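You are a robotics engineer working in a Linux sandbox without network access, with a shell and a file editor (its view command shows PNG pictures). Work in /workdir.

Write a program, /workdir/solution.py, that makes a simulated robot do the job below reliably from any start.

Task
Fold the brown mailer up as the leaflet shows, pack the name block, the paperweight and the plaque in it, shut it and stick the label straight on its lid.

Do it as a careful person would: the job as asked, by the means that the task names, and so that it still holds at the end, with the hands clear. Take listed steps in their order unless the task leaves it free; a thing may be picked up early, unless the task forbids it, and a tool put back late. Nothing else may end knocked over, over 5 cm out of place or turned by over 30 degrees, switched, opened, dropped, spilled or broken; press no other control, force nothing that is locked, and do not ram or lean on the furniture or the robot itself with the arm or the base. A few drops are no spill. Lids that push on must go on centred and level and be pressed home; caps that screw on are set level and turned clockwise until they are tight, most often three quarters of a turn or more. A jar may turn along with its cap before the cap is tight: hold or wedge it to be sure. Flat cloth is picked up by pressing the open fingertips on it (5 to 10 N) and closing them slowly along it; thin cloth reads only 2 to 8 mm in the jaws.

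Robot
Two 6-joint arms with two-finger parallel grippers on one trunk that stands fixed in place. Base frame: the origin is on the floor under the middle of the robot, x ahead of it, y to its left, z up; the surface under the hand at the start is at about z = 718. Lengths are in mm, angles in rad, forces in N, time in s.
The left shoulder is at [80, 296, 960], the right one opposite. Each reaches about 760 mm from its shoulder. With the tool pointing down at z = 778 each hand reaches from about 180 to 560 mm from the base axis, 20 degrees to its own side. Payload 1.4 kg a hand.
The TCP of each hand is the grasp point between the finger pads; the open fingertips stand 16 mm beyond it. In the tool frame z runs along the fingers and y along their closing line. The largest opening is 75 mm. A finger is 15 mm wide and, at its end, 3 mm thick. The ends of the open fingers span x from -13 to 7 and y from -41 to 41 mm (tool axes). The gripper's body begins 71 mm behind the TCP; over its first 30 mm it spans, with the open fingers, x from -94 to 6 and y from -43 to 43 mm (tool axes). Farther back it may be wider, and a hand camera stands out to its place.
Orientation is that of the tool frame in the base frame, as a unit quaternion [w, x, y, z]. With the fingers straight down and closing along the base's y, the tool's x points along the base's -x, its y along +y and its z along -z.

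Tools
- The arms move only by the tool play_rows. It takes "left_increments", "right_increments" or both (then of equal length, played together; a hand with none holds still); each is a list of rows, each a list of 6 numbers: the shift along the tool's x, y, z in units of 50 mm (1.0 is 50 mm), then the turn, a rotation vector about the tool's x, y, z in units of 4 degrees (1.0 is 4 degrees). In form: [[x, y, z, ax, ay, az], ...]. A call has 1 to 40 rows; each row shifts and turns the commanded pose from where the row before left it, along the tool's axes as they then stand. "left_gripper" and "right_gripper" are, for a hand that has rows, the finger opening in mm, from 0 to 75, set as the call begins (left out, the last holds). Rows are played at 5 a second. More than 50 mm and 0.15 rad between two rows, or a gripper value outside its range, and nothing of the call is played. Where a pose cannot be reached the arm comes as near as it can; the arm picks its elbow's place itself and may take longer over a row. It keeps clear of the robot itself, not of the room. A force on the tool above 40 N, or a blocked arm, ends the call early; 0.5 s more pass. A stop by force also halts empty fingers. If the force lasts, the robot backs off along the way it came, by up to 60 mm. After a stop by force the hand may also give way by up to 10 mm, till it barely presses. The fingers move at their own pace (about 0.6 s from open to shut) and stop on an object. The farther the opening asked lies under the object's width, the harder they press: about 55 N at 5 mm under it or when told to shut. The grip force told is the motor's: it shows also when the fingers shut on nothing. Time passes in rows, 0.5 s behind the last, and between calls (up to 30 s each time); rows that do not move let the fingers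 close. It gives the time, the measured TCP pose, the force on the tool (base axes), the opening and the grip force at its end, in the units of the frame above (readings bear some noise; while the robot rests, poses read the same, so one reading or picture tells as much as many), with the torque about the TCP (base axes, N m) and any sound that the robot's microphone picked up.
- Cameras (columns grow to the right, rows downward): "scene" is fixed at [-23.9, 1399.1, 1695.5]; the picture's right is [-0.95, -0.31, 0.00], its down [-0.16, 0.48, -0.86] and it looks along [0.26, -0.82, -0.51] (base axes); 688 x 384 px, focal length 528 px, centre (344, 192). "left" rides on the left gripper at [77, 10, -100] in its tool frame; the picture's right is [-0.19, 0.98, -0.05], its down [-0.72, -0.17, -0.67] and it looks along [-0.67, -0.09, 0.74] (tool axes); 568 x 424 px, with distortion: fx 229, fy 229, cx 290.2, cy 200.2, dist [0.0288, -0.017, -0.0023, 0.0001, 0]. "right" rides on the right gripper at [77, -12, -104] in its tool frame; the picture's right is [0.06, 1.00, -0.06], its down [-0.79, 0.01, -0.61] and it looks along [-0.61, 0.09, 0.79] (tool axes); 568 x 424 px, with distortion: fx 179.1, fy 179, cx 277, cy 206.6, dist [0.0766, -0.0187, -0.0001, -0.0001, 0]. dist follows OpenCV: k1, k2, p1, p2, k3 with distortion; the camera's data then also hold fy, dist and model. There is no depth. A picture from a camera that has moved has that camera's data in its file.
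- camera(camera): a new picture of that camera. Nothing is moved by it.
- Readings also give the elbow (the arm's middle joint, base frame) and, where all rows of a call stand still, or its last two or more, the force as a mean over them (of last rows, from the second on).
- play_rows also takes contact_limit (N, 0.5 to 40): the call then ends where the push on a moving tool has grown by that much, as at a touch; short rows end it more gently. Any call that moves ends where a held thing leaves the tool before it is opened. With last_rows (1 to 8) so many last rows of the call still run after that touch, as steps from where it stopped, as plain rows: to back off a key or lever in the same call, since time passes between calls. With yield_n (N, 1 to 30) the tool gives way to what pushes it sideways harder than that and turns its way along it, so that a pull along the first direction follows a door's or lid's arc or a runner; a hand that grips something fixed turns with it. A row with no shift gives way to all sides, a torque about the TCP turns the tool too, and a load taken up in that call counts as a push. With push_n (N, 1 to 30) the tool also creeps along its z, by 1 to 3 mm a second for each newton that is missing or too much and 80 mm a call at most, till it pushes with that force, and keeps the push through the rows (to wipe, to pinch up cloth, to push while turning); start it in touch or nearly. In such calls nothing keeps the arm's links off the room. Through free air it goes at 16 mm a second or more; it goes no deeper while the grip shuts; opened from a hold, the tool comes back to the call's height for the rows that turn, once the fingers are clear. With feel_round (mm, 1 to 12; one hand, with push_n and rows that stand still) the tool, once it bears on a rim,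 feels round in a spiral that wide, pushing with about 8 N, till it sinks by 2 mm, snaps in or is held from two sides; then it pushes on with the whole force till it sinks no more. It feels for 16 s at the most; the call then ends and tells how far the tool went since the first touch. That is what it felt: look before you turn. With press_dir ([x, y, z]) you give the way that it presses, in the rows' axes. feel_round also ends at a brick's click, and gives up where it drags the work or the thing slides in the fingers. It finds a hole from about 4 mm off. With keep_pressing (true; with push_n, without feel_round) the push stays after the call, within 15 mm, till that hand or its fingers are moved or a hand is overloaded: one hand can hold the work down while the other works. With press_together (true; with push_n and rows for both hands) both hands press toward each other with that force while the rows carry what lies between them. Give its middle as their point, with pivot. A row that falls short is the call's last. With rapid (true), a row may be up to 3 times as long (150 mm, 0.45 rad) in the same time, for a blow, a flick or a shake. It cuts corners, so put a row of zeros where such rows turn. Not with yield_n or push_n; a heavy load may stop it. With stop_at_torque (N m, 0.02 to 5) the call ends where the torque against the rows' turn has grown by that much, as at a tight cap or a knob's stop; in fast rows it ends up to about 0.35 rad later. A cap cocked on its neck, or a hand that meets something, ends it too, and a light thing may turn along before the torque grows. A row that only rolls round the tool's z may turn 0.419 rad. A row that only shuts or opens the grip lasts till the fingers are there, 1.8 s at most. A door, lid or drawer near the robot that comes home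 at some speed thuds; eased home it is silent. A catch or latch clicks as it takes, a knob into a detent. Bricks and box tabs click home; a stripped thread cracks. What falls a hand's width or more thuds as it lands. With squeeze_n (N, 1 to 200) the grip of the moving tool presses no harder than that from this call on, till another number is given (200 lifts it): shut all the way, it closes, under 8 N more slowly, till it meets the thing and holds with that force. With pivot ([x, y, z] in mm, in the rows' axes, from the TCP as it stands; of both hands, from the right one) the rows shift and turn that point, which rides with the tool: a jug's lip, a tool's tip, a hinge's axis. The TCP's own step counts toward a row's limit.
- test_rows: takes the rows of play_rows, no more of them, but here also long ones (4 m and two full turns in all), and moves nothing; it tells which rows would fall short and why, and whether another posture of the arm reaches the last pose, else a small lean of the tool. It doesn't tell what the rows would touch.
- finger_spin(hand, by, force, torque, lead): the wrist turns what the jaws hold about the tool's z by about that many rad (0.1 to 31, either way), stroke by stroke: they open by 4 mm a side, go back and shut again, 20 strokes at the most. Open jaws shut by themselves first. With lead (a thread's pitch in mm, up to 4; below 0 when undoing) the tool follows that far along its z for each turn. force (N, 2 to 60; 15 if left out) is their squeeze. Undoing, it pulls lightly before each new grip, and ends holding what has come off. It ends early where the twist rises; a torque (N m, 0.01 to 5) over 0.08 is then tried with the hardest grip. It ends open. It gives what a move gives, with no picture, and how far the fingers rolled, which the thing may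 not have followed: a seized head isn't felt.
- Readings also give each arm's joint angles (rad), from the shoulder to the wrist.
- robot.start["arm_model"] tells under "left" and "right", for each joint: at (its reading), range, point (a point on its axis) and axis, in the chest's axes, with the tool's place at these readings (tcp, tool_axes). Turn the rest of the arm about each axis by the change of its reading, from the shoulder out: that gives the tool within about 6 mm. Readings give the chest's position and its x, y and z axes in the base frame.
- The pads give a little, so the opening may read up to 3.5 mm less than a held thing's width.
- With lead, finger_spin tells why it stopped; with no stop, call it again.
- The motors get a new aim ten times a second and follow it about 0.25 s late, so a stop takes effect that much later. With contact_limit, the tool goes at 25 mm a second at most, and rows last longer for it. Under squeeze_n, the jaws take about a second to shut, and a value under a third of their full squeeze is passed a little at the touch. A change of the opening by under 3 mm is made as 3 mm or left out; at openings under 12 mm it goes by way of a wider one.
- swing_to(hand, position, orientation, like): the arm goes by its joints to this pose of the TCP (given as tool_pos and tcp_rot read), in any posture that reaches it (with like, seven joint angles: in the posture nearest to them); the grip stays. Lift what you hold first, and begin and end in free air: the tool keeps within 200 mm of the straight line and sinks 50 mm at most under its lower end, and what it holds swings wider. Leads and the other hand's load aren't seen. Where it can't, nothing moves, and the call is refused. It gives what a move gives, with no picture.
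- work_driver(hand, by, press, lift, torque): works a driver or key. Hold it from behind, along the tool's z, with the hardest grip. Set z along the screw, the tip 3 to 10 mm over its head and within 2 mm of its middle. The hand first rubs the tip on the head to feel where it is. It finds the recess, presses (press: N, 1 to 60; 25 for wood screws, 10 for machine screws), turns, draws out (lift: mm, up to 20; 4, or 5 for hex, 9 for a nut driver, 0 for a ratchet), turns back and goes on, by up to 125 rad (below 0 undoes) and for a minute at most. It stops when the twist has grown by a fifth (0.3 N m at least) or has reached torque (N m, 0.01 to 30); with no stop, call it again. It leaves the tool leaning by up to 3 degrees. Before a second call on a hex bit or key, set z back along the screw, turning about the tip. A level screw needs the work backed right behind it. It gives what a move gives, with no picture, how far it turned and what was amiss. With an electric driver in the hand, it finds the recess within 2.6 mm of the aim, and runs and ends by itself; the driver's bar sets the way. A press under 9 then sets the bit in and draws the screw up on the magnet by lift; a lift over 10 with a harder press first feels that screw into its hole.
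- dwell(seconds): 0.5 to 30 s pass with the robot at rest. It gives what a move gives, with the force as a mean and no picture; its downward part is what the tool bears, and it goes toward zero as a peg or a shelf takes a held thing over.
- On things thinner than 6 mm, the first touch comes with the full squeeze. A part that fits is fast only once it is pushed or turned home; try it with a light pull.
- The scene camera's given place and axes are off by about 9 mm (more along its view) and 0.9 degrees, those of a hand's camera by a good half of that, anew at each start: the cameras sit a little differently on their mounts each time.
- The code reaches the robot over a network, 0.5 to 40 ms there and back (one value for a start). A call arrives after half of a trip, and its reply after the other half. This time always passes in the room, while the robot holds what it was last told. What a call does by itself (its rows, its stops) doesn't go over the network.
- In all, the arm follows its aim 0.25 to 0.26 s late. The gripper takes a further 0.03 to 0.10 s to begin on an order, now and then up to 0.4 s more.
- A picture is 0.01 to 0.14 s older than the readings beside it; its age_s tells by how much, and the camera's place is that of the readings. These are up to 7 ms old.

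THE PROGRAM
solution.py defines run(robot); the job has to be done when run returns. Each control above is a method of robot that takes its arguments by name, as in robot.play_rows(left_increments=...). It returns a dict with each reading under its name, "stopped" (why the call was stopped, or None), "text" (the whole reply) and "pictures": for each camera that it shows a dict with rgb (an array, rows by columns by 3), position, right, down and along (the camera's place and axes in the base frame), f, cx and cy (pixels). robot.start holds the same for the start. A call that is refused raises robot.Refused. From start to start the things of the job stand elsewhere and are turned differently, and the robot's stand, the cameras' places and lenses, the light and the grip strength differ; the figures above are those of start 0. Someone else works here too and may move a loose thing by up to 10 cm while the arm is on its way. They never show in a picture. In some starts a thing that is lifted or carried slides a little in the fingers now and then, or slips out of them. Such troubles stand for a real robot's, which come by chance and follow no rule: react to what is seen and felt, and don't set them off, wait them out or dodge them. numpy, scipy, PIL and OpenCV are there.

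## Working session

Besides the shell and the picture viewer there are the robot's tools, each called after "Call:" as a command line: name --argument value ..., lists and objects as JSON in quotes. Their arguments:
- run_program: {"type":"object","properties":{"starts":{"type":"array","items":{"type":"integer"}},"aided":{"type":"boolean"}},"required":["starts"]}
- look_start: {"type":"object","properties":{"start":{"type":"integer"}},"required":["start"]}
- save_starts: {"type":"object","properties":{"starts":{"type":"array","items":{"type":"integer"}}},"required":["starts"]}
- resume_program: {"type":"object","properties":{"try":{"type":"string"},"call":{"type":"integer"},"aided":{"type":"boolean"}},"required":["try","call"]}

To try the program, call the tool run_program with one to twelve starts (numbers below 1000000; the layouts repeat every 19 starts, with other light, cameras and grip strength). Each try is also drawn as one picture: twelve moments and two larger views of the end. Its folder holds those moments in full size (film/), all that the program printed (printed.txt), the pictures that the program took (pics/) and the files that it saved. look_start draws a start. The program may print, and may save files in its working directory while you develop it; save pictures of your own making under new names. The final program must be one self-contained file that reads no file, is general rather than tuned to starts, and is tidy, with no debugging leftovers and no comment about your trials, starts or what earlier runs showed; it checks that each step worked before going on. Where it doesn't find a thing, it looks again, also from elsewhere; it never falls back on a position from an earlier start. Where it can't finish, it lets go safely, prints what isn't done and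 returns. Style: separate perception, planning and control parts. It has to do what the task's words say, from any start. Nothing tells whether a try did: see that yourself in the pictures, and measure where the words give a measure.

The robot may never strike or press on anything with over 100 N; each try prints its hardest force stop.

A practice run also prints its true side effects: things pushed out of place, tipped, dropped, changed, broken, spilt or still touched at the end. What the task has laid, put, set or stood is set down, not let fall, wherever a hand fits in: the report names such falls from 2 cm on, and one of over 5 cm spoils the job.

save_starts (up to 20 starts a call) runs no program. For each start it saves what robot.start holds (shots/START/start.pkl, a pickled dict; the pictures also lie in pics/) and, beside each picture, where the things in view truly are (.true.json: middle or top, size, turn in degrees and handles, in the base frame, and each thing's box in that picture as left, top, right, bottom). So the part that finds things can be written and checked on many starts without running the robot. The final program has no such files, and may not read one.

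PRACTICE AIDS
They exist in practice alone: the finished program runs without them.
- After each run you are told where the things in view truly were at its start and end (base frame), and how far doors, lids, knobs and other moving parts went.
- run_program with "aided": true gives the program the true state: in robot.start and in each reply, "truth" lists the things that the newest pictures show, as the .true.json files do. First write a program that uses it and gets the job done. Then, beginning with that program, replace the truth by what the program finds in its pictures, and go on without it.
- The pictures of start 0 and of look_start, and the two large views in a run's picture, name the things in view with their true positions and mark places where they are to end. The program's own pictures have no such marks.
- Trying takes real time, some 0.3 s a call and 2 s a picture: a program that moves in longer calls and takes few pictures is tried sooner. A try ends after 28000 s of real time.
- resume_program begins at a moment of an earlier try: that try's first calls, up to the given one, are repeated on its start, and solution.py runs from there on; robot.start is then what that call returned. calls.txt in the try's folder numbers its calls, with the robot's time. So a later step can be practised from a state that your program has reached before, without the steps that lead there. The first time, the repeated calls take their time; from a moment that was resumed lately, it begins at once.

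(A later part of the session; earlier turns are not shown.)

```bash
cd /workdir && ls && wc -l src/*.py && cat src/things.py
```

```text
crop.py
dev
mont.py
pics
runs
shots
show_true.py
solution.py
src
start0
tools
v
    97 src/arm.py
   206 src/belief.py
   362 src/folds.py
   132 src/geometry.py
   289 src/hands.py
   210 src/job.py
    94 src/loads.py
   130 src/mailer.py
   143 src/motion.py
   260 src/planner.py
    56 src/route.py
   144 src/shape.py
   121 src/sight.py
   153 src/steps.py
   245 src/things.py
  2642 total
from belief import *

# ======================================================================================================
# Perception: the table, the leaflet, the label feeder and the things to be packed
# ======================================================================================================


def is_plain(tone):
    return (abs(warmth(tone)) < .25) & (tone[..., 1] > -.8)


def is_bright(tone):
    return (warmth(tone) < .35) & (tone[..., 1] > -.45)


def shade(tone):
    """How much darker each pixel is than its brightest surroundings."""
    return ndimage.black_tophat(tone[..., 2], 45)


def is_paper(tone):
    return (shade(tone) < .25) & (tone[..., 1] > -.7)


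def is_drawing(tone):
    return (shade(tone) > .45) & (warmth(tone) > .2) & (tone[..., 2] + shade(tone) > -.7) & (tone[..., 0] > -2)


def is_slate(tone):
    return (abs(warmth(tone) + .25) < .3) & (abs(tone[..., 1] + 1.6) < 1)


def is_blue(tone):
    return warmth(tone) < -.6


def is_gold(tone):
    return (tone[..., 1] - tone[..., 2] > .62) & (tone[..., 0] > tone[..., 1]) | (tone[..., 0] > .3)


def is_brown(tone):
    red, green, blue = np.moveaxis(tone, -1, 0)
    return (red - blue > .2) & (red - green > .7 * (green - blue)) & (green < -.7) & (red > -3.1)


def corners(size, count=4):
    """The outline of a rectangle, or of a circle."""
    if count == 4:
        return np.array([(1, 1, 0), (-1, 1, 0), (-1, -1, 0), (1, -1, 0)]) * size / 2
    return np.array([heading(azimuth) for azimuth in np.arange(count) * 360 / count]) * size / 2


def rim(outline, step):
    """Points along an outline, and their outward normals."""
    samples = [(a + share * (b - a), np.cross(unit(b - a), Z)) for a, b in zip(outline, np.roll(outline, -1, 0))
               for share in np.linspace(0, 1, int(norm(b - a) / step) + 3)[1:-1]]
    return tuple(map(np.array, zip(*samples)))


Item = namedtuple('Item', 'size corner_count colour')
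ITEMS = {'name block': Item(np.array([86, 34, 18.]), 4, is_brown),
         'plaque': Item(np.array([50, 34, 16.]), 4, is_blue),
         'paperweight': Item(np.array([42, 42, 16.]), 20, is_gold)}
LABEL_SIZE, FEEDER_HEIGHT = np.array([60, 80, 0.]), 75
FEEDER_PATTERN = [(is_bright, grid([-20, 20], [-2, 14, 30], [FEEDER_HEIGHT])),
                  (is_slate, grid([-46, 46], [0, 25, 50], [FEEDER_HEIGHT])),
                  (is_slate, grid([-46, 0, 46], [58, 88], [FEEDER_HEIGHT])),
                  (is_plain, grid([-40, 0, 40], [120], [FEEDER_HEIGHT]))]
LEAFLET_FACE = frame(turn(0, 55 * DEG), (0, 0, 132))
LEAFLET_PATTERN = [(colour, apply(LEAFLET_FACE, grid(np.arange(-2, 3) * 81, [height], [2])))
                   for colour, height in ((is_paper, -142), (is_drawing, -93), (is_paper, -14), (is_drawing, 40))]


def item_pattern(item):
    def is_ground(tone):
        return (is_plain(tone + 1.3) | is_card(tone)) & ~item.colour(tone)

    inner, _ = rim(corners(item.size - 14, item.corner_count), 20)
    outer, _ = rim(corners(item.size + 24, item.corner_count), 30)
    return [(item.colour, inner + item.size[2] * np.array([[Z], [Z / 3]])), (is_ground, outer + item.size[2] * Z / 2)]


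def seek(belief, views, pattern, spots, yaws, step):
    """The place on the table where a pattern of coloured points shows best, and how well."""
    sights, panels = [], panel_frames(belief.box, belief.angles)
    for view in views:
        free = 1 - silhouette(view, belief.camera(view), panels, np.flatnonzero(panels[:, 2, 2] < .9))
        sights.append((view, belief.camera(view), [
            cv2.GaussianBlur((colour(view.tone) * free).astype(np.float32), (0, 0), 1.2) for colour, _ in pattern]))

    def score(places):
        total, frames = np.zeros(len(places)), level(places, belief.table)
        for view, camera, maps in sights:
            shares = np.ones(len(places))
            for shown, (_, points) in zip(maps, pattern):
                live = shares > 0
                if live.any():
                    pixels = view.project(camera, apply(frames[live], points.reshape(-1, 3)))
                    shares[live] *= sample(shown, pixels).mean(1)
                    shares[shares < .1] = 0
            total += shares
        return total

    places = (np.c_[spots.reshape(-1, 2), np.zeros(spots.size // 2)][:, None] + np.outer(yaws, Z)).reshape(-1, 3)
    scores = np.concatenate([score(some) for some in np.array_split(places, len(places) // 20000 + 1)])
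    steps = np.linspace(-1, 1, 7)
    places = (places[scores.argsort()[-12:], None] + grid(step * steps, step * steps, 9 * steps).reshape(-1, 3))
    scores = score(places.reshape(-1, 3))
    return places.reshape(-1, 3)[scores.argmax()], scores.max()


def find_table(belief, views):
    """The corners of the part of the table top that has been seen."""
    cells = grid(np.arange(-100, 900, 8), np.arange(-800, 800, 8), [belief.table])[:, :, 0]
    seen = np.zeros(cells.shape[:2], bool)
    for view in views:
        tone = cv2.medianBlur(view.tone.astype(np.float32), 5)
        ground = (is_plain(tone - .1) | is_card(tone) & (tone[..., 1] > -.8)).astype(np.float32)
        seen |= ndimage.binary_opening(sample(ground, view.project(belief.camera(view), cells)) > .9, iterations=3)
    parts = ndimage.label(seen)[0]
    under_mailer = parts[seen & (norm(cells - belief.box[:3, 3]) < 100)]
    return cv2.convexHull(cells[parts == np.bincount(under_mailer).argmax(), :2].astype(np.float32))[:, 0]


def fit_rim(view, camera, T, points, normals, suits, spread, reaches=(10, 5, 3)):
    """Moves a frame till a rim in it lies on edges whose two tones suit. Gives it and the share that does."""
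    twist, spread = np.zeros(6), spread * TWIST_UNITS
    for reach in reaches:
        pixels, ahead, beyond = (view.project(camera, apply(nudged(T, twist * spread), points + offset))
                                 for offset in (0, np.cross(Z, normals), normals))
        across = square_to(ahead - pixels, beyond - pixels)
        offsets, misfit, near, far = find_edges(view, pixels, across, np.zeros(len(points)), reach, 3)
        offset, found = best_edges(offsets, misfit, suits(near, far) & view.contains(pixels)[:, None])

        def errors(trial):
            moved = view.project(camera, apply(nudged(T, trial * spread), points))
            return (dot(moved - pixels, across) - offset)[found]

        twist = optimize.least_squares(lambda trial: np.r_[np.tanh(errors(trial) * 2 / reach) * reach, trial],
                                       twist).x
    return nudged(T, twist * spread), (abs(errors(twist)) < 1.3).sum() / len(points)


def measure_item(belief, view, item, places):
    """An item's frame from its silhouette in a near picture, and the share of that which was found."""
    def suits(near, far):
        coloured = item.colour(near) & ~item.colour(far) & (far[..., 1] > -2.3)
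        return (coloured | (near[..., 1] < far[..., 1] - .3)) & (norm(near - far) > .45)

    camera, (points, normals) = belief.camera(view), rim(corners(item.size, item.corner_count), 5)
    fits = []
    for T, height in product(level(places, belief.table), (0, -6, 6)):
        ray = T[:3, 3] - camera[:3, 3]
        T = shift(*ray * height / ray[2]) @ T
        silhouette = points + np.outer(dot(apply(inv(T), camera[:3, 3]) - points, normals) < 0, item.size * Z)
        T, share = fit_rim(view, camera, T, silhouette, normals, suits, (10, 10, 4, .5, .5, 20))
        probes = view.project(camera, apply(T, [points + item.size * Z - 3 * normals, silhouette + 4 * normals]))
        colour = item.colour(sample(view.tone, probes)).mean(1) @ [1, -1]
        fits.append((level(place_of(T), T[2, 3]), (share + colour) / 2 - ((T[2, 3] - belief.table) / 40) ** 2))
    return max(fits, key=lambda fit: fit[1])


def measure_label(belief, view, T):
    """The label's frame from its edges, and the share of them that was found."""
    def suits(near, far):
        return (abs(warmth(near)) < .3) & (near[..., 2] > far[..., 2] + .3)

    camera, edges = belief.camera(view), rim(corners(LABEL_SIZE), 4)
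    return max((fit_rim(view, camera, T @ shift(x, y, 0), *edges, suits, (10, 10, 4, 1, 1, 10))
                for x, y in product((0, -8, 8), (0, -8, 8, -16, 16))), key=lambda fit: fit[1])


class Scene:
    """What is known of the things round the mailer."""

    def __init__(self, belief):
        self.belief = belief
        self.table = self.leaflet = self.feeder = None
        self.items, self.held, self.intent = {}, None, {}

    @property
    def label_frame(self):
        return level(self.feeder, self.belief.table + FEEDER_HEIGHT)

    def over_table(self, points):
        """How far points lie inside the table's edge."""
        sides = unit(np.roll(self.table, -1, 0) - self.table)
        inward = sides[:, ::-1] * [-1, 1]
        return (points[..., :2] @ inward.T - dot(self.table, inward)).min(-1)

    def fixtures(self, with_feeder=True):
        solids = list(TRUNK)
        if self.leaflet is not None:
            face = level(self.leaflet, self.belief.table) @ LEAFLET_FACE
            solids.append(solid(face, (-225, -170, -150), (225, 170, 10)))
        if self.feeder is not None and with_feeder:
            foot = level(self.feeder, self.belief.table)
            solids += [solid(foot, (-64, -20, -50), (64, 106, FEEDER_HEIGHT)),
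                       solid(foot, (-34, -44, FEEDER_HEIGHT - 10), (34, 0, FEEDER_HEIGHT))]
        return solids

    def item_solids(self, but=None):
        return [solid(level(place, self.belief.table), ITEMS[name].size * [-.5, -.5, -2], ITEMS[name].size * [.5, .5, 1])
                for name, place in self.items.items() if name != but]

    def in_mailer(self, name):
        return panel_at(*place_of(inv(self.belief.box) @ level(self.items[name], 0))[:2]) == 0

    def meant_shape(self):
        """The mailer's shape if the last action, whose outcome is not yet seen, did as it was meant to."""
        return np.r_[self.intent.get('place', self.belief.shape[:3]),
                     [self.intent.get(name, angle) for name, angle in self.belief.angles.items()]]

    def obstacles(self):
        if self.table is None:
            return TRUNK + [solid(np.eye(4), (-900, -900, 0), (900, 900, self.belief.table + 90))]
        solids = [solid(np.eye(4), (-900, -900, 0), (900, 900, self.belief.table))]
        for shape in np.linspace(self.belief.shape, self.meant_shape(), 3 if self.intent else 1):
            solids += panel_solids(level(shape[:3], self.belief.box[2, 3]), folds_of(shape))
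        return solids + self.fixtures() + self.item_solids(but=self.held)

    def spots(self, step):
        spots = grid(np.arange(0, 900, step), np.arange(-750, 750, step)).reshape(-1, 2)
        return spots[self.over_table(spots) > -60]

    def find_fixtures(self, views, enough):
        self.table = find_table(self.belief, views)
        leaflet, shown = seek(self.belief, views, LEAFLET_PATTERN, self.spots(20), np.arange(-160, -19, 10), 20)
        self.leaflet = leaflet if shown > enough else None
        feeder, shown = seek(self.belief, views, FEEDER_PATTERN, self.spots(12), np.arange(-180, 180, 15), 12)
        self.feeder = feeder if shown > 1.5 * enough else None
        return self.leaflet is not None and self.feeder is not None

    def find_item(self, name, views, spots=None):
        item, spots = ITEMS[name], self.spots(8) if spots is None else spots.reshape(-1, 2)
        if self.leaflet is not None:
            x, y = ((spots - self.leaflet[:2]) @ turn(2, self.leaflet[2] * DEG)[:2, :2]).T
            spots = spots[(y < -100) | (abs(x) > 300 + .7 * y)]
        if not len(spots):
            return False
        place, shown = seek(self.belief, views, item_pattern(item), spots,
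                            np.arange(0, 720 / item.corner_count, 15), 8)
        if shown > .3:
            self.items[name] = place
        return shown > .3
```

```bash
cd /workdir && cat src/job.py
```

```text
from planner import *

# ======================================================================================================
# The job
# ======================================================================================================

MOST_TRIES, MOST_TURNS = 6, 16


class Job:
    def __init__(self, robot):
        self.belief = Belief()
        self.scene = Scene(self.belief)
        self.arms = Arms(robot, self.belief, self.scene.obstacles)
        self.eyes = Eyes(self.arms, self.scene)
        self.planner = Planner(self.scene)
        self.peelings, self.steps, self.awkward = {}, job_steps({}), []
        self.tried, self.used_handles = Counter(), defaultdict(Counter)
        self.went_through, self.troubles = set(), set()
        self.intent, self.label_hold = {}, None

    def do(self):
        self.arms.synchronise()
        self.eyes.survey()
        self.peelings = self.planner.peelings()
        self.steps = job_steps(self.peelings)
        self.awkward = [name for name in ITEMS if self.planner.best_pick(name, packers_of(name)) is None]
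        self.go_through_steps()

    def go_through_steps(self):
        while self.steps:
            undone = [step for step in self.steps[0].needs if not self.achieved(step)]
            if self.achieved(self.steps[0]):
                del self.steps[0]
                self.troubles.clear()
            elif undone and self.belief.angles['lid'] < TUCKED_IN:
                self.steps.insert(0, undone[-1])
            else:
                self.work_at(self.steps[0])

    def tries(self, step):
        return sum(self.tried[way] for way in step.ways)

    def achieved(self, step):
        """Folds are judged by the eye, more leniently after some tries; a subject also by the hand."""
        leniency = 1 - .02 * max(self.tries(step) - 1, 0)
        felt = not step.subject or step.name in self.went_through or step.subject == 'tabs' and self.tries(step) > 3
        return (felt and all(self.belief.angles[name] >= least * leniency for name, least in step.least.items())
                and all(self.belief.angles[name] * leniency <= most for name, most in step.most.items()))

    def work_at(self, step):
        """Does the next thing for a step, and looks at the outcome."""
        if self.tries(step) == MOST_TRIES or self.tried[step.name] == MOST_TURNS:
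            raise Setback(f'could not {step.name}: {"; ".join(self.troubles) or "it does not stay as it should"}')
        self.tried[step.name] += 1
        self.intent = {}
        try:
            if self.advance(step):
                self.went_through.add(step.name)
        except Setback as setback:
            self.troubles.add(str(setback))
        self.eyes.inspect(self.intent)

    def advance(self, step):
        """Does a step and gives True, or else does the first thing that has to be done before it."""
        ways = [way for way in step.ways if not self.label_hold or label_hold(way[-1]) == self.label_hold]
        way = self.planner.best_way(ways, self.tried)
        if way is None or step.name not in self.used_handles and self.better_elsewhere(step):
            self.move_mailer()
            return False
        if step.subject in ITEMS:
            return self.pack(step)
        if self.clear_for(way, self.belief.state[PLACE][None]):
            return False
        self.tried[way] += 1
        self.intent = step.result
        (self.stick_label if step.subject == 'label' else self.fold)(way)
        return True

    def better_elsewhere(self, step):
        """So is a fold that has failed twice; and, as a shut mailer is hard to move, shutting far from the label."""
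        if step.result.get('lid', 0) > TUCKED_IN:
            shut = {**self.belief.angles, **step.result}
            if self.planner.way_eases(self.steps[1].ways, shut, self.belief.box[None]).max() < 10:
                return True
        return bool(step.least) and self.tries(step) >= 2

    @contextmanager
    def hands_for(self, way):
        """The hands for a way's roles; at the end they let go and draw back, whatever has happened."""
        hands = [Hand(self.eyes, role.hand, role.mirror, OTHER[role.hand]) for role in way]
        self.arms.park(OTHER[way[-1].hand])
        with ExitStack() as leaving:
            for hand in reversed(hands):
                leaving.callback(hand.leave)
            yield hands

    def fold(self, way):
        with self.hands_for(way) as hands:
            for role, hand in zip(way[::-1], hands[::-1]):
                role.act(hand)

    def move_mailer(self):
        path = self.planner.itinerary(self.steps)[0]
        used = self.used_handles[self.steps[0].name]
        number, role, path = self.planner.best_handle(path, used, self.arms.loads)
        if not self.clear_for([role], path):
            used[number] += 1
            with self.hands_for([role]) as (hand,):
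                role.act(hand)
                self.intent = {'place': path[-1]}
                hand.drag(path)

    def clear_for(self, way, path):
        """Moves a loose thing that lies in the way, or awkwardly. Tells whether there was one."""
        names = self.planner.items_in_the_way(way, path) or self.awkward and [self.awkward.pop()]
        if names:
            self.eyes.locate_item(names[0])
            self.put_aside(names[0], self.planner.itinerary(self.steps))
        return bool(names)

    def put_aside(self, wanted, paths, packers=None):
        """Puts an item out of the way; or, if its neighbours leave no room to get at it, one of them."""
        items = self.scene.items
        for name in sorted(items, key=lambda name: norm((items[name] - items[wanted])[:2])):
            plan = self.planner.best_parking(name, packers or packers_of(name), paths)
            if plan:
                putter, old_place, new_place = plan
                self.carry(name, putter, old_place, level(new_place, self.belief.table))
                items[name], self.awkward = new_place, [other for other in self.awkward if other != name]
                return
            packers = None
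        raise Setback(f'the {wanted} is out of reach')

    def pack(self, step):
        """Puts an item into the mailer and gives True, or else puts it where a hand can get it for that."""
        name, eases = step.subject, self.planner.way_eases(step.ways, self.belief.angles, self.belief.box[None])
        packers = [role for (role,), ease in zip(step.ways, eases) if ease > 0]
        self.eyes.locate_item(name)
        if not self.scene.in_mailer(name):
            pick = self.planner.best_pick(name, packers)
            if pick is None:
                self.put_aside(name, [self.belief.state[PLACE][None]], packers)
                return False
            self.tried[pick[:1]] += 1
            self.carry(name, *pick, self.belief.box)
        del self.scene.items[name]
        return True

    def carry(self, name, putter, place, destination):
        """Takes an item to its destination; if that fails, it goes back to where it lay."""
        grasp, hand = putter.arguments[0], ItemHand(self.eyes, putter.hand, name, place)
        self.arms.park(OTHER[hand.name])
        source = hand.origin
        try:
            pick_up(hand, grasp)
            self.arms.loads[hand.name] = apply(inv(grasp.key.pose), corners(ITEMS[name].size))
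            self.scene.held, hand.origin = name, destination
            putter.act(hand)
        except Setback:
            if hand.holds():
                self.arms.synchronise()
                hand.origin = source
                set_down(hand, grasp, np.zeros(3), 0)
            if self.scene.held:
                self.scene.items[name] = place_of(self.arms.pose(hand.name))
            raise
        finally:
            self.scene.held = None
            self.arms.loads.clear()
            hand.leave()

    def stick_label(self, way):
        pressing, laying = way
        with self.hands_for(way) as (presser, layer):
            if not self.label_hold:
                self.take_label(label_hold(laying))
            laying.act(layer)
            self.label_hold, self.arms.loads = None, {}
            with suppress(Setback):
                pressing.act(presser)
            with suppress(Setback):
                let_label_go(layer, *laying.arguments)
            layer.leave()
        self.check_label(presser.name)

    def take_label(self, hold):
        hand, *style = hold
        self.eyes.locate_label(hand)
        self.peelings[hold].act(LabelHand(self.eyes, hand))
        self.label_hold = hold
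        self.arms.loads[hand] = apply(inv(label_key(-27, 0, 0, *style).pose), corners(LABEL_SIZE))

    def check_label(self, hand):
        meant = self.belief.box @ shift(*LABEL_SPOT)
        self.arms.park(OTHER[hand])
        found = self.eyes.spot_label(hand, meant, azimuth_to_shoulder(hand, meant[:3, 3]))
        if found is None or abs(place_of(inv(meant) @ found)[2]) > 10:
            raise Setback('the label does not lie straight on the lid')


def run(robot):
    job = Job(robot)
    try:
        job.do()
    except Setback as setback:
        print(f'Stopped: {setback}. Not done: {", ".join(step.name for step in job.steps)}.')
    for hand in HANDS:
        with suppress(Setback):
            job.arms.park(hand)
```

```bash
cd /workdir && cat src/motion.py src/hands.py
```

```text
from route import *

# ======================================================================================================
# Control: moving the arms
# ======================================================================================================

Key = namedtuple('Key', 'pose force', defaults=[np.zeros(3)])
PARKED = {hand: forward(hand, np.array([.25 * SIDE[hand], -.25, 1.85, 1.3, 0, 0]))[0] for hand in HANDS}


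def placed(key, origin, mirror):
    """A key that was given in a thing's frame (or in each of many), in the robot's."""
    T = origin * [mirror, 1, 1, 1]
    return Key(T @ key.pose * [1, mirror, 1, 1], T[..., :3, :3] @ key.force)


def between(a, b, share):
    return Key(blend(a.pose, b.pose, share), a.force + share * (b.force - a.force))


def subdivide(start, stops, step, turning):
    """Puts enough keys between the stops, each a dict by hand, for all hands to move in small steps."""
    rows = []
    for stop in stops:
        count = 1 + int(max(max(norm(key.pose[:3, 3] - start[hand].pose[:3, 3]) / step,
                                norm(rotvec(key.pose[:3, :3] @ start[hand].pose[:3, :3].T)) / turning
                                + norm(key.force - start[hand].force) / 8) for hand, key in stop.items()))
        rows += [{hand: between(start[hand], key, (i + 1) / count) for hand, key in stop.items()}
                 for i in range(count)]
        start = stop
    return rows


class Arms:
    """Takes the tools to true poses, with forces at the fingertips."""

    def __init__(self, robot, belief, obstacles):
        self.robot, self.belief = robot, belief
        self.reading = {hand: Reading(robot.start, hand) for hand in HANDS}
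        self.obstacles = obstacles
        self.command, self.goal, self.lag, self.loads = {}, {}, {}, {}
        self.clicks = 0
        self.rebase()

    def call(self, control, **arguments):
        try:
            reply = getattr(self.robot, control)(**arguments)
        except self.robot.Refused as refusal:
            raise Setback(f'the robot refused: {refusal}') from refusal
        self.clicks += reply['text'].count('click')
        if 'clock' in reply:
            self.reading = {hand: Reading(reply, hand) for hand in HANDS}
        return reply

    def pose(self, hand):
        return self.belief.tool(self.reading[hand])

    def balls(self, hand):
        return balls(hand, inverse(hand, self.pose(hand))[0], self.reading[hand].gap)

    def view(self, hand):
        return View(self.call('camera', camera=hand)['pictures'][hand], self.reading[hand])

    def rebase(self):
        for hand, reading in self.reading.items():
            self.command[hand], self.goal[hand] = Key(reading.pose), Key(self.pose(hand))
            self.lag[hand] = reading.joints, np.zeros(6)

    def synchronise(self):
        """Rows are relative; one absolute move makes the commanded poses exactly known."""
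        for hand, (T, _) in self.command.items():
            self.call('swing_to', hand=hand, position=T[:3, 3].tolist(),
                      orientation=np.roll(Rotation.from_matrix(T[:3, :3]).as_quat(), 1).tolist())

    def order(self, hand, key):
        """The pose to command for a key, allowing for the arm's errors, softness and friction."""
        q = self.belief.joints_for(hand, key.pose)
        before, lag = self.lag[hand]
        self.lag[hand] = q, np.clip(lag + 1.5 * (q - before), -JOINT_LAG, JOINT_LAG)
        q = loaded(hand, q, key.force) + self.lag[hand][1]
        return Key(forward(hand, np.clip(q, LIMITS[0] + .01, LIMITS[1] - .01))[0])

    def send(self, rows, options):
        increments = {hand + '_increments': [] for hand in rows[0]}
        for row in rows:
            for hand, key in row.items():
                move = inv(self.command[hand].pose) @ key.pose
                increments[hand + '_increments'].append(
                    np.r_[move[:3, 3] / 50, rotvec(move[:3, :3]) / (4 * DEG)].tolist())
            self.command.update(row)
        return self.call('play_rows', **increments, **options)

    def play(self, stops, step=25, hold=0, **options):
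        """Moves through stops, each a dict of keys by hand, and rests for some rows at the last.

        It goes on after a harmless stop: card that leaves the fingers, or a peak in a force that was meant."""
        hands = list(stops[0])
        peaks = 2 * any(stop[hand].force.any() for stop in [self.goal, *stops] for hand in hands)
        rows = [{hand: self.order(hand, key) for hand, key in row.items()}
                for row in subdivide(self.goal, stops + stops[-1:] * hold, step, .12)]
        self.goal.update(stops[-1])
        while rows := subdivide(self.command, rows, 49, .145):
            reply = self.send(rows[:40], options)
            if not reply['stopped'] and 'short by' not in reply['text']:
                rows = rows[40:]
                continue
            stop = re.search(r'row (\d+).*(held thing|the force)', reply['text'])
            peaks -= bool(stop) and stop[2] == 'the force'
            if not stop or peaks < 0 or any(hand in self.loads for hand in hands):
                self.rebase()
                raise Setback(f'a move ended early ({reply["stopped"] or "out of reach"})')
            rows = rows[min(int(stop[1]), len(rows)) - 1:]
            self.command.update(rows[0])
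            self.synchronise()

    def travel(self, hand, T, gap=None):
        """Goes to a pose on a way that keeps the arm and its load clear of everything."""
        other_arm, solids = self.balls(OTHER[hand]), self.obstacles()
        gap = None if hand in self.loads else gap
        grip = {} if gap is None else {hand + '_gripper': gap}
        if grip and gap < self.reading[hand].gap - 10:
            self.play([{hand: self.goal[hand]}], **grip)

        def room(q):
            arm = balls(hand, q, self.reading[hand].gap if gap is None else gap)
            least = np.minimum(clearance(*arm, solids), apart(arm, other_arm) - 10)
            if hand in self.loads:
                least = np.minimum(least, clearance(apply(forward(hand, q)[0], self.loads[hand]), 0, solids))
            return least

        for berth in (20, 8):
            path = find_route(inverse(hand, self.goal[hand].pose)[0], inverse(hand, T)[0], room, berth)
            if path is not None:
                poses = forward(hand, resample(path, joint_distance(path[1:], path[:-1]), 24))[0]
                return self.play([{hand: Key(pose)} for pose in poses[1:]], 45, **grip)
        raise Setback(f'no free way for the {hand} hand')

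    def is_parked(self, hand):
        return np.allclose(PARKED[hand], self.goal[hand].pose)

    def park(self, hand):
        if not self.is_parked(hand):
            self.travel(hand, PARKED[hand], 75)
from motion import *

# ======================================================================================================
# Control: looking round, and working in a thing's frame
# ======================================================================================================

SURVEY_JOINTS = ((-.25, -.1, 1.85, 1.42), (-.25, -.25, 1.85, 1.15), (.7, -.25, 1.85, 1.15), (.45, .15, 1.55, 1.42),
                 (-.9, -.1, 1.85, 1.3), (.1, .3, 1.3, 1.2), (.9, .1, 1.6, 1.4), (-1.4, -.1, 1.85, 1.3))
TABLE_FRICTION, SOFTNESS = .58, .25
CAMERA_PLACE = np.array([77, 0, -102.])


def azimuth_to_shoulder(hand, point):
    return np.arctan2(*(SHOULDER[hand] - point)[1::-1]) / DEG


def aimed_at(target, distance, R, aim=22):
    """The pose in which a tool's camera has the target clear of the fingers."""
    return frame(R, target - R @ (CAMERA_PLACE + distance * turn(1, -aim * DEG)[:, 2]))


class Eyes:
    """Takes the hands' cameras to where they see what is needed."""

    def __init__(self, arms, scene):
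        self.arms, self.scene, self.belief = arms, scene, scene.belief

    def within_reach(self, hand, poses, berth=20):
        q, margin = inverse(hand, poses)
        arm = balls(hand, q, 75)
        return (margin > .12) & (clearance(*arm, self.scene.obstacles()) > berth) & (
            apart(arm, self.arms.balls(OTHER[hand])) > 15 + berth)

    def view_from(self, hand, pose):
        """A picture from a pose, or from as far as the hand gets on its way there."""
        try:
            if not self.within_reach(hand, pose):
                self.arms.park(OTHER[hand])
            self.arms.travel(hand, pose, 75)
        except Setback:
            self.arms.synchronise()
        return self.arms.view(hand)

    def look_at(self, hand, target, distance, azimuth=None, lean=0):
        """A picture of the target, from as near to that side as the arm allows."""
        azimuth = azimuth_to_shoulder(hand, target) if azimuth is None else azimuth
        choices = sorted(product(range(-120, 121, 20), (0, 15, 30, 45), (0, -35, 35, -70, 70), (1, 1.25, 1.6)),
                         key=lambda c: abs(c[0]) + 1.5 * abs(c[1] - lean) + abs(c[2]) / 2 + 150 * c[3])
        poses = np.array([aimed_at(target, distance * farther, leaning(azimuth + swing, by, azimuth + swing + roll))
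                          for swing, by, roll, farther in choices])
        possible = self.within_reach(hand, poses)
        return self.view_from(hand, poses[possible.argmax()]) if possible.any() else None

    def look_round(self, postures):
        views = []
        for azimuth, *pitches in postures:
            for hand in HANDS:
                views.append(self.view_from(hand, forward(hand, np.array([-SIDE[hand] * azimuth, *pitches, 0, 0]))[0]))
                self.belief.see_fingertips(views[-1])
        return views

    def survey(self):
        """Finds everything on the table."""
        views = []
        for postures, enough in ((SURVEY_JOINTS[:4], 1), (SURVEY_JOINTS[4:], .7), (SURVEY_JOINTS[2:6], 0)):
            views += self.look_round(postures)
            first = self.belief.discover_mailer(views[4:])
            if first is None:
                continue
            for view in reversed(views):
                if view is not first:
                    self.belief.refind_mailer(view, 50)
            if self.scene.find_fixtures(views, enough):
                self.calibrate()
                self.scene.find_fixtures(views, 0)
                if all([self.scene.find_item(name, views) for name in ITEMS]):
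                    return
        raise Setback('the mailer, the label or a thing to be packed is nowhere to be seen')

    def calibrate(self):
        """Learns the arms' errors from pictures of the flat blank in postures that differ widely."""
        random, middle = np.random.default_rng(0), apply(self.belief.box, (0, 50, 0))
        for hand in HANDS:
            self.arms.park(OTHER[hand])
            home = azimuth_to_shoulder(hand, middle)
            poses = np.array([aimed_at(middle + random.normal(0, 40, 3) * [1, 1, 0], random.uniform(190, 280),
                                       leaning(*random.uniform((-80, 0, -90), (80, 50, 90)) + [home, 0, home]))
                              for _ in range(400)])
            poses = poses[self.within_reach(hand, poses, 45)]
            q = inverse(hand, poses)[0]
            chosen = [norm(q - q.mean(0)).argmin()]
            while len(chosen) < 6:
                chosen.append(norm(q[:, None] - q[chosen]).min(1).argmax())
            for i in sorted(chosen, key=lambda i: q[i, 5]):
                view = self.view_from(hand, poses[i])
                self.belief.see_fingertips(view)
                self.belief.see_mailer(view)

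    def glance(self, hand):
        if not self.belief.confirm_mailer(self.arms.view(hand)):
            raise Setback('the mailer has moved')

    def views_of(self, target, distance):
        """Pictures from both sides and from the front, as far as the arms can get them."""
        views = []
        for hand in sorted(HANDS, key=self.arms.is_parked):
            with suppress(Setback):
                self.arms.park(OTHER[hand])
            views += [self.look_at(hand, target, distance, azimuth * SIDE[hand], 15) for azimuth in (150, 95)]
        return [view for view in views if view]

    def inspect(self, intent):
        """Measures the mailer's place and folds anew."""
        self.arms.synchronise()
        self.scene.intent = intent
        meant = self.scene.meant_shape()
        for doubt in (1, 2, 3):
            views = self.views_of(apply(level(meant[:3], self.belief.table), (0, 20, 40)), 210 + 50 * doubt)
            if views and self.belief.track_mailer(views, meant, doubt):
                self.scene.intent = {}
                return
        raise Setback('the mailer cannot be made out')

    def locate_item(self, name):
        """Finds an item anew: where it last was, or else anywhere."""
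        for postures in (SURVEY_JOINTS[:4], SURVEY_JOINTS, ()):
            spot = level(self.scene.items[name], self.belief.table)[:3, 3]
            hand = min(HANDS, key=lambda hand: norm(SHOULDER[hand] - spot))
            self.arms.park(OTHER[hand])
            view = self.look_at(hand, spot, 240)
            if view and self.spot_item(name, view, 130, .45) is not None:
                return
            self.scene.find_item(name, self.look_round(postures))
        raise Setback(f'the {name} is nowhere to be seen')

    def spot_label(self, hand, T, azimuth):
        """The label's frame, if it lies near T; else None."""
        for distance, swing in ((190, 0), (240, 50), (240, -50)):
            view = self.look_at(hand, T[:3, 3], distance, azimuth + swing)
            if view:
                found, share = measure_label(self.belief, view, T)
                if share > .7:
                    return found
        return None

    def locate_label(self, hand):
        found = self.spot_label(hand, self.scene.label_frame, self.scene.feeder[2] - 90)
        if found is None:
            raise Setback('there is no label on the feeder')
        self.scene.feeder = place_of(found)

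    def spot_item(self, name, view, reach, enough):
        """An item's frame as seen from the hand's present posture, or None."""
        item, steps, places = ITEMS[name], np.arange(-reach, reach + 1, 8), [self.scene.items[name]]
        if self.scene.find_item(name, [view], places[0][:2] + grid(steps, steps)):
            places += [self.scene.items[name] + swing * Z for swing in range(0, 720 // item.corner_count, 30)]
        T, share = measure_item(self.belief, view, item, places)
        self.scene.items[name] = place_of(T) if share > enough else places[0]
        return T if share > enough else None


class Hand:
    """One hand at work in a thing's frame, which a mirror of -1 turns left for right."""

    def __init__(self, eyes, name, mirror=1, partner=None, origin=None):
        self.eyes, self.arms, self.name, self.mirror, self.partner = eyes, eyes.arms, name, mirror, partner
        self.origin = eyes.belief.box if origin is None else origin
        self.engaged = False
        self.earlier_clicks = self.arms.clicks

    @property
    def reading(self):
        return self.arms.reading[self.name]

    @property
    def angles(self):
        return self.eyes.belief.angles if self.mirror > 0 else swap_sides(self.eyes.belief.angles)

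    def reach(self, key, gap=None):
        self.arms.travel(self.name, placed(key, self.origin, self.mirror).pose, gap)
        self.engaged = True

    def look(self):
        self.eyes.glance(self.name)
        self.origin = self.eyes.belief.box

    def go(self, *keys, gap=None, braced=False, **options):
        """With braced, the partner takes up most of the sideways force."""
        stops = [{self.name: placed(key, self.origin, self.mirror)} for key in keys]
        if braced:
            holding = self.arms.goal[self.partner]
            for stop in stops:
                stop[self.partner] = Key(holding.pose, holding.force * Z - stop[self.name].force * [.7, .7, 0])
        if gap is not None:
            options[self.name + '_gripper'] = gap
        self.arms.play(stops or [{self.name: self.arms.goal[self.name]}], **options)

    def grip(self, squeeze, least, most):
        self.go(gap=0, hold=5, squeeze_n=squeeze)
        self.expect(least <= self.reading.gap <= most, 'the fingers missed their hold')

    def holds(self, least=10):
        return self.reading.gripping and self.reading.gap > least

    def release(self, gap):
        self.arms.loads.pop(self.name, None)
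        self.go(gap=gap, hold=3)

    def drag(self, path):
        """Takes the mailer along a path of places: carried if it is gripped, else slid under the fingers."""
        held = self.arms.goal[self.name]
        poses = level(path, 2 * self.reading.gripping) @ inv(level(path[0], 0)) @ held.pose
        tips = apply(poses, [fingertip(side * self.reading.gap / 2) for side in (-1, 1)])
        friction = TABLE_FRICTION * -held.force[2] * unit(np.gradient(tips, axis=0)).mean(1)
        rise = 0
        for some in np.array_split(range(len(path)), len(path) // 5 + 1):
            self.arms.play([{self.name: Key(shift(0, 0, rise) @ poses[i], held.force + friction[i])} for i in some])
            self.expect(norm(self.miss()) < 25, 'the mailer is stuck')
            rise += 0 if self.reading.gripping else self.excess()

    def wait(self, seconds):
        self.arms.call('dwell', seconds=seconds)

    def heard_click(self):
        return self.arms.clicks > self.earlier_clicks

    def miss(self):
        """From where the fingertips should be to where they are."""
        return apply(self.arms.pose(self.name), fingertip()) - apply(self.arms.goal[self.name].pose, fingertip())

    def excess(self):
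        """How much higher the hand should be, to press no harder than it is meant to."""
        return np.clip((self.reading.force + self.arms.goal[self.name].force)[2] * SOFTNESS, -4, 4)

    def feel_height(self):
        self.origin = shift(0, 0, self.excess()) @ self.origin

    def settle(self, axis):
        """Takes the work to be where it has drawn the fingers to, along one of its axes."""
        direction = self.origin[:3, :3] @ axis
        self.origin = shift(*direction * np.clip(self.miss() @ direction, -6, 6)) @ self.origin

    @staticmethod
    def expect(condition, trouble):
        if not condition:
            raise Setback(trouble)

    def leave(self):
        """Stops pressing, lets go and draws back, each as far as it can be done."""
        if not self.engaged:
            return
        self.engaged, T = False, self.arms.goal[self.name].pose
        with suppress(Setback):
            self.arms.play([{self.name: Key(T)}])
        with suppress(Setback):
            if self.reading.gripping:
                self.release(min(self.reading.gap + 20, 75))
        with suppress(Setback):
            self.arms.play([{self.name: Key(shift(0, 0, up) @ T @ shift(0, 0, -back))}
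                            for up, back in ((5, 0), (30, 5), (35, 30))], squeeze_n=200)


class ItemHand(Hand):
    """A hand on its way to a loose item."""

    def __init__(self, eyes, name, item, place):
        super().__init__(eyes, name, origin=level(place, eyes.belief.table))
        self.item, self.planned = item, place

    def look(self):
        seen = self.eyes.spot_item(self.item, self.arms.view(self.name), 32, .68)
        if seen is None:
            return
        change = place_of(seen) - self.planned
        change[2] = wrap(change[2], 180) * (ITEMS[self.item].corner_count == 4)
        self.expect(norm(change) < 25, f'the {self.item} has moved')
        self.origin = level(self.planned + change, seen[2, 3])


class LabelHand(Hand):
    """A hand on its way to the label feeder."""

    def __init__(self, eyes, name):
        super().__init__(eyes, name, origin=eyes.scene.label_frame)

    def look(self):
        T, share = measure_label(self.eyes.belief, self.arms.view(self.name), self.origin)
        if share > .6:
            self.origin = level(place_of(T), T[2, 3])
```

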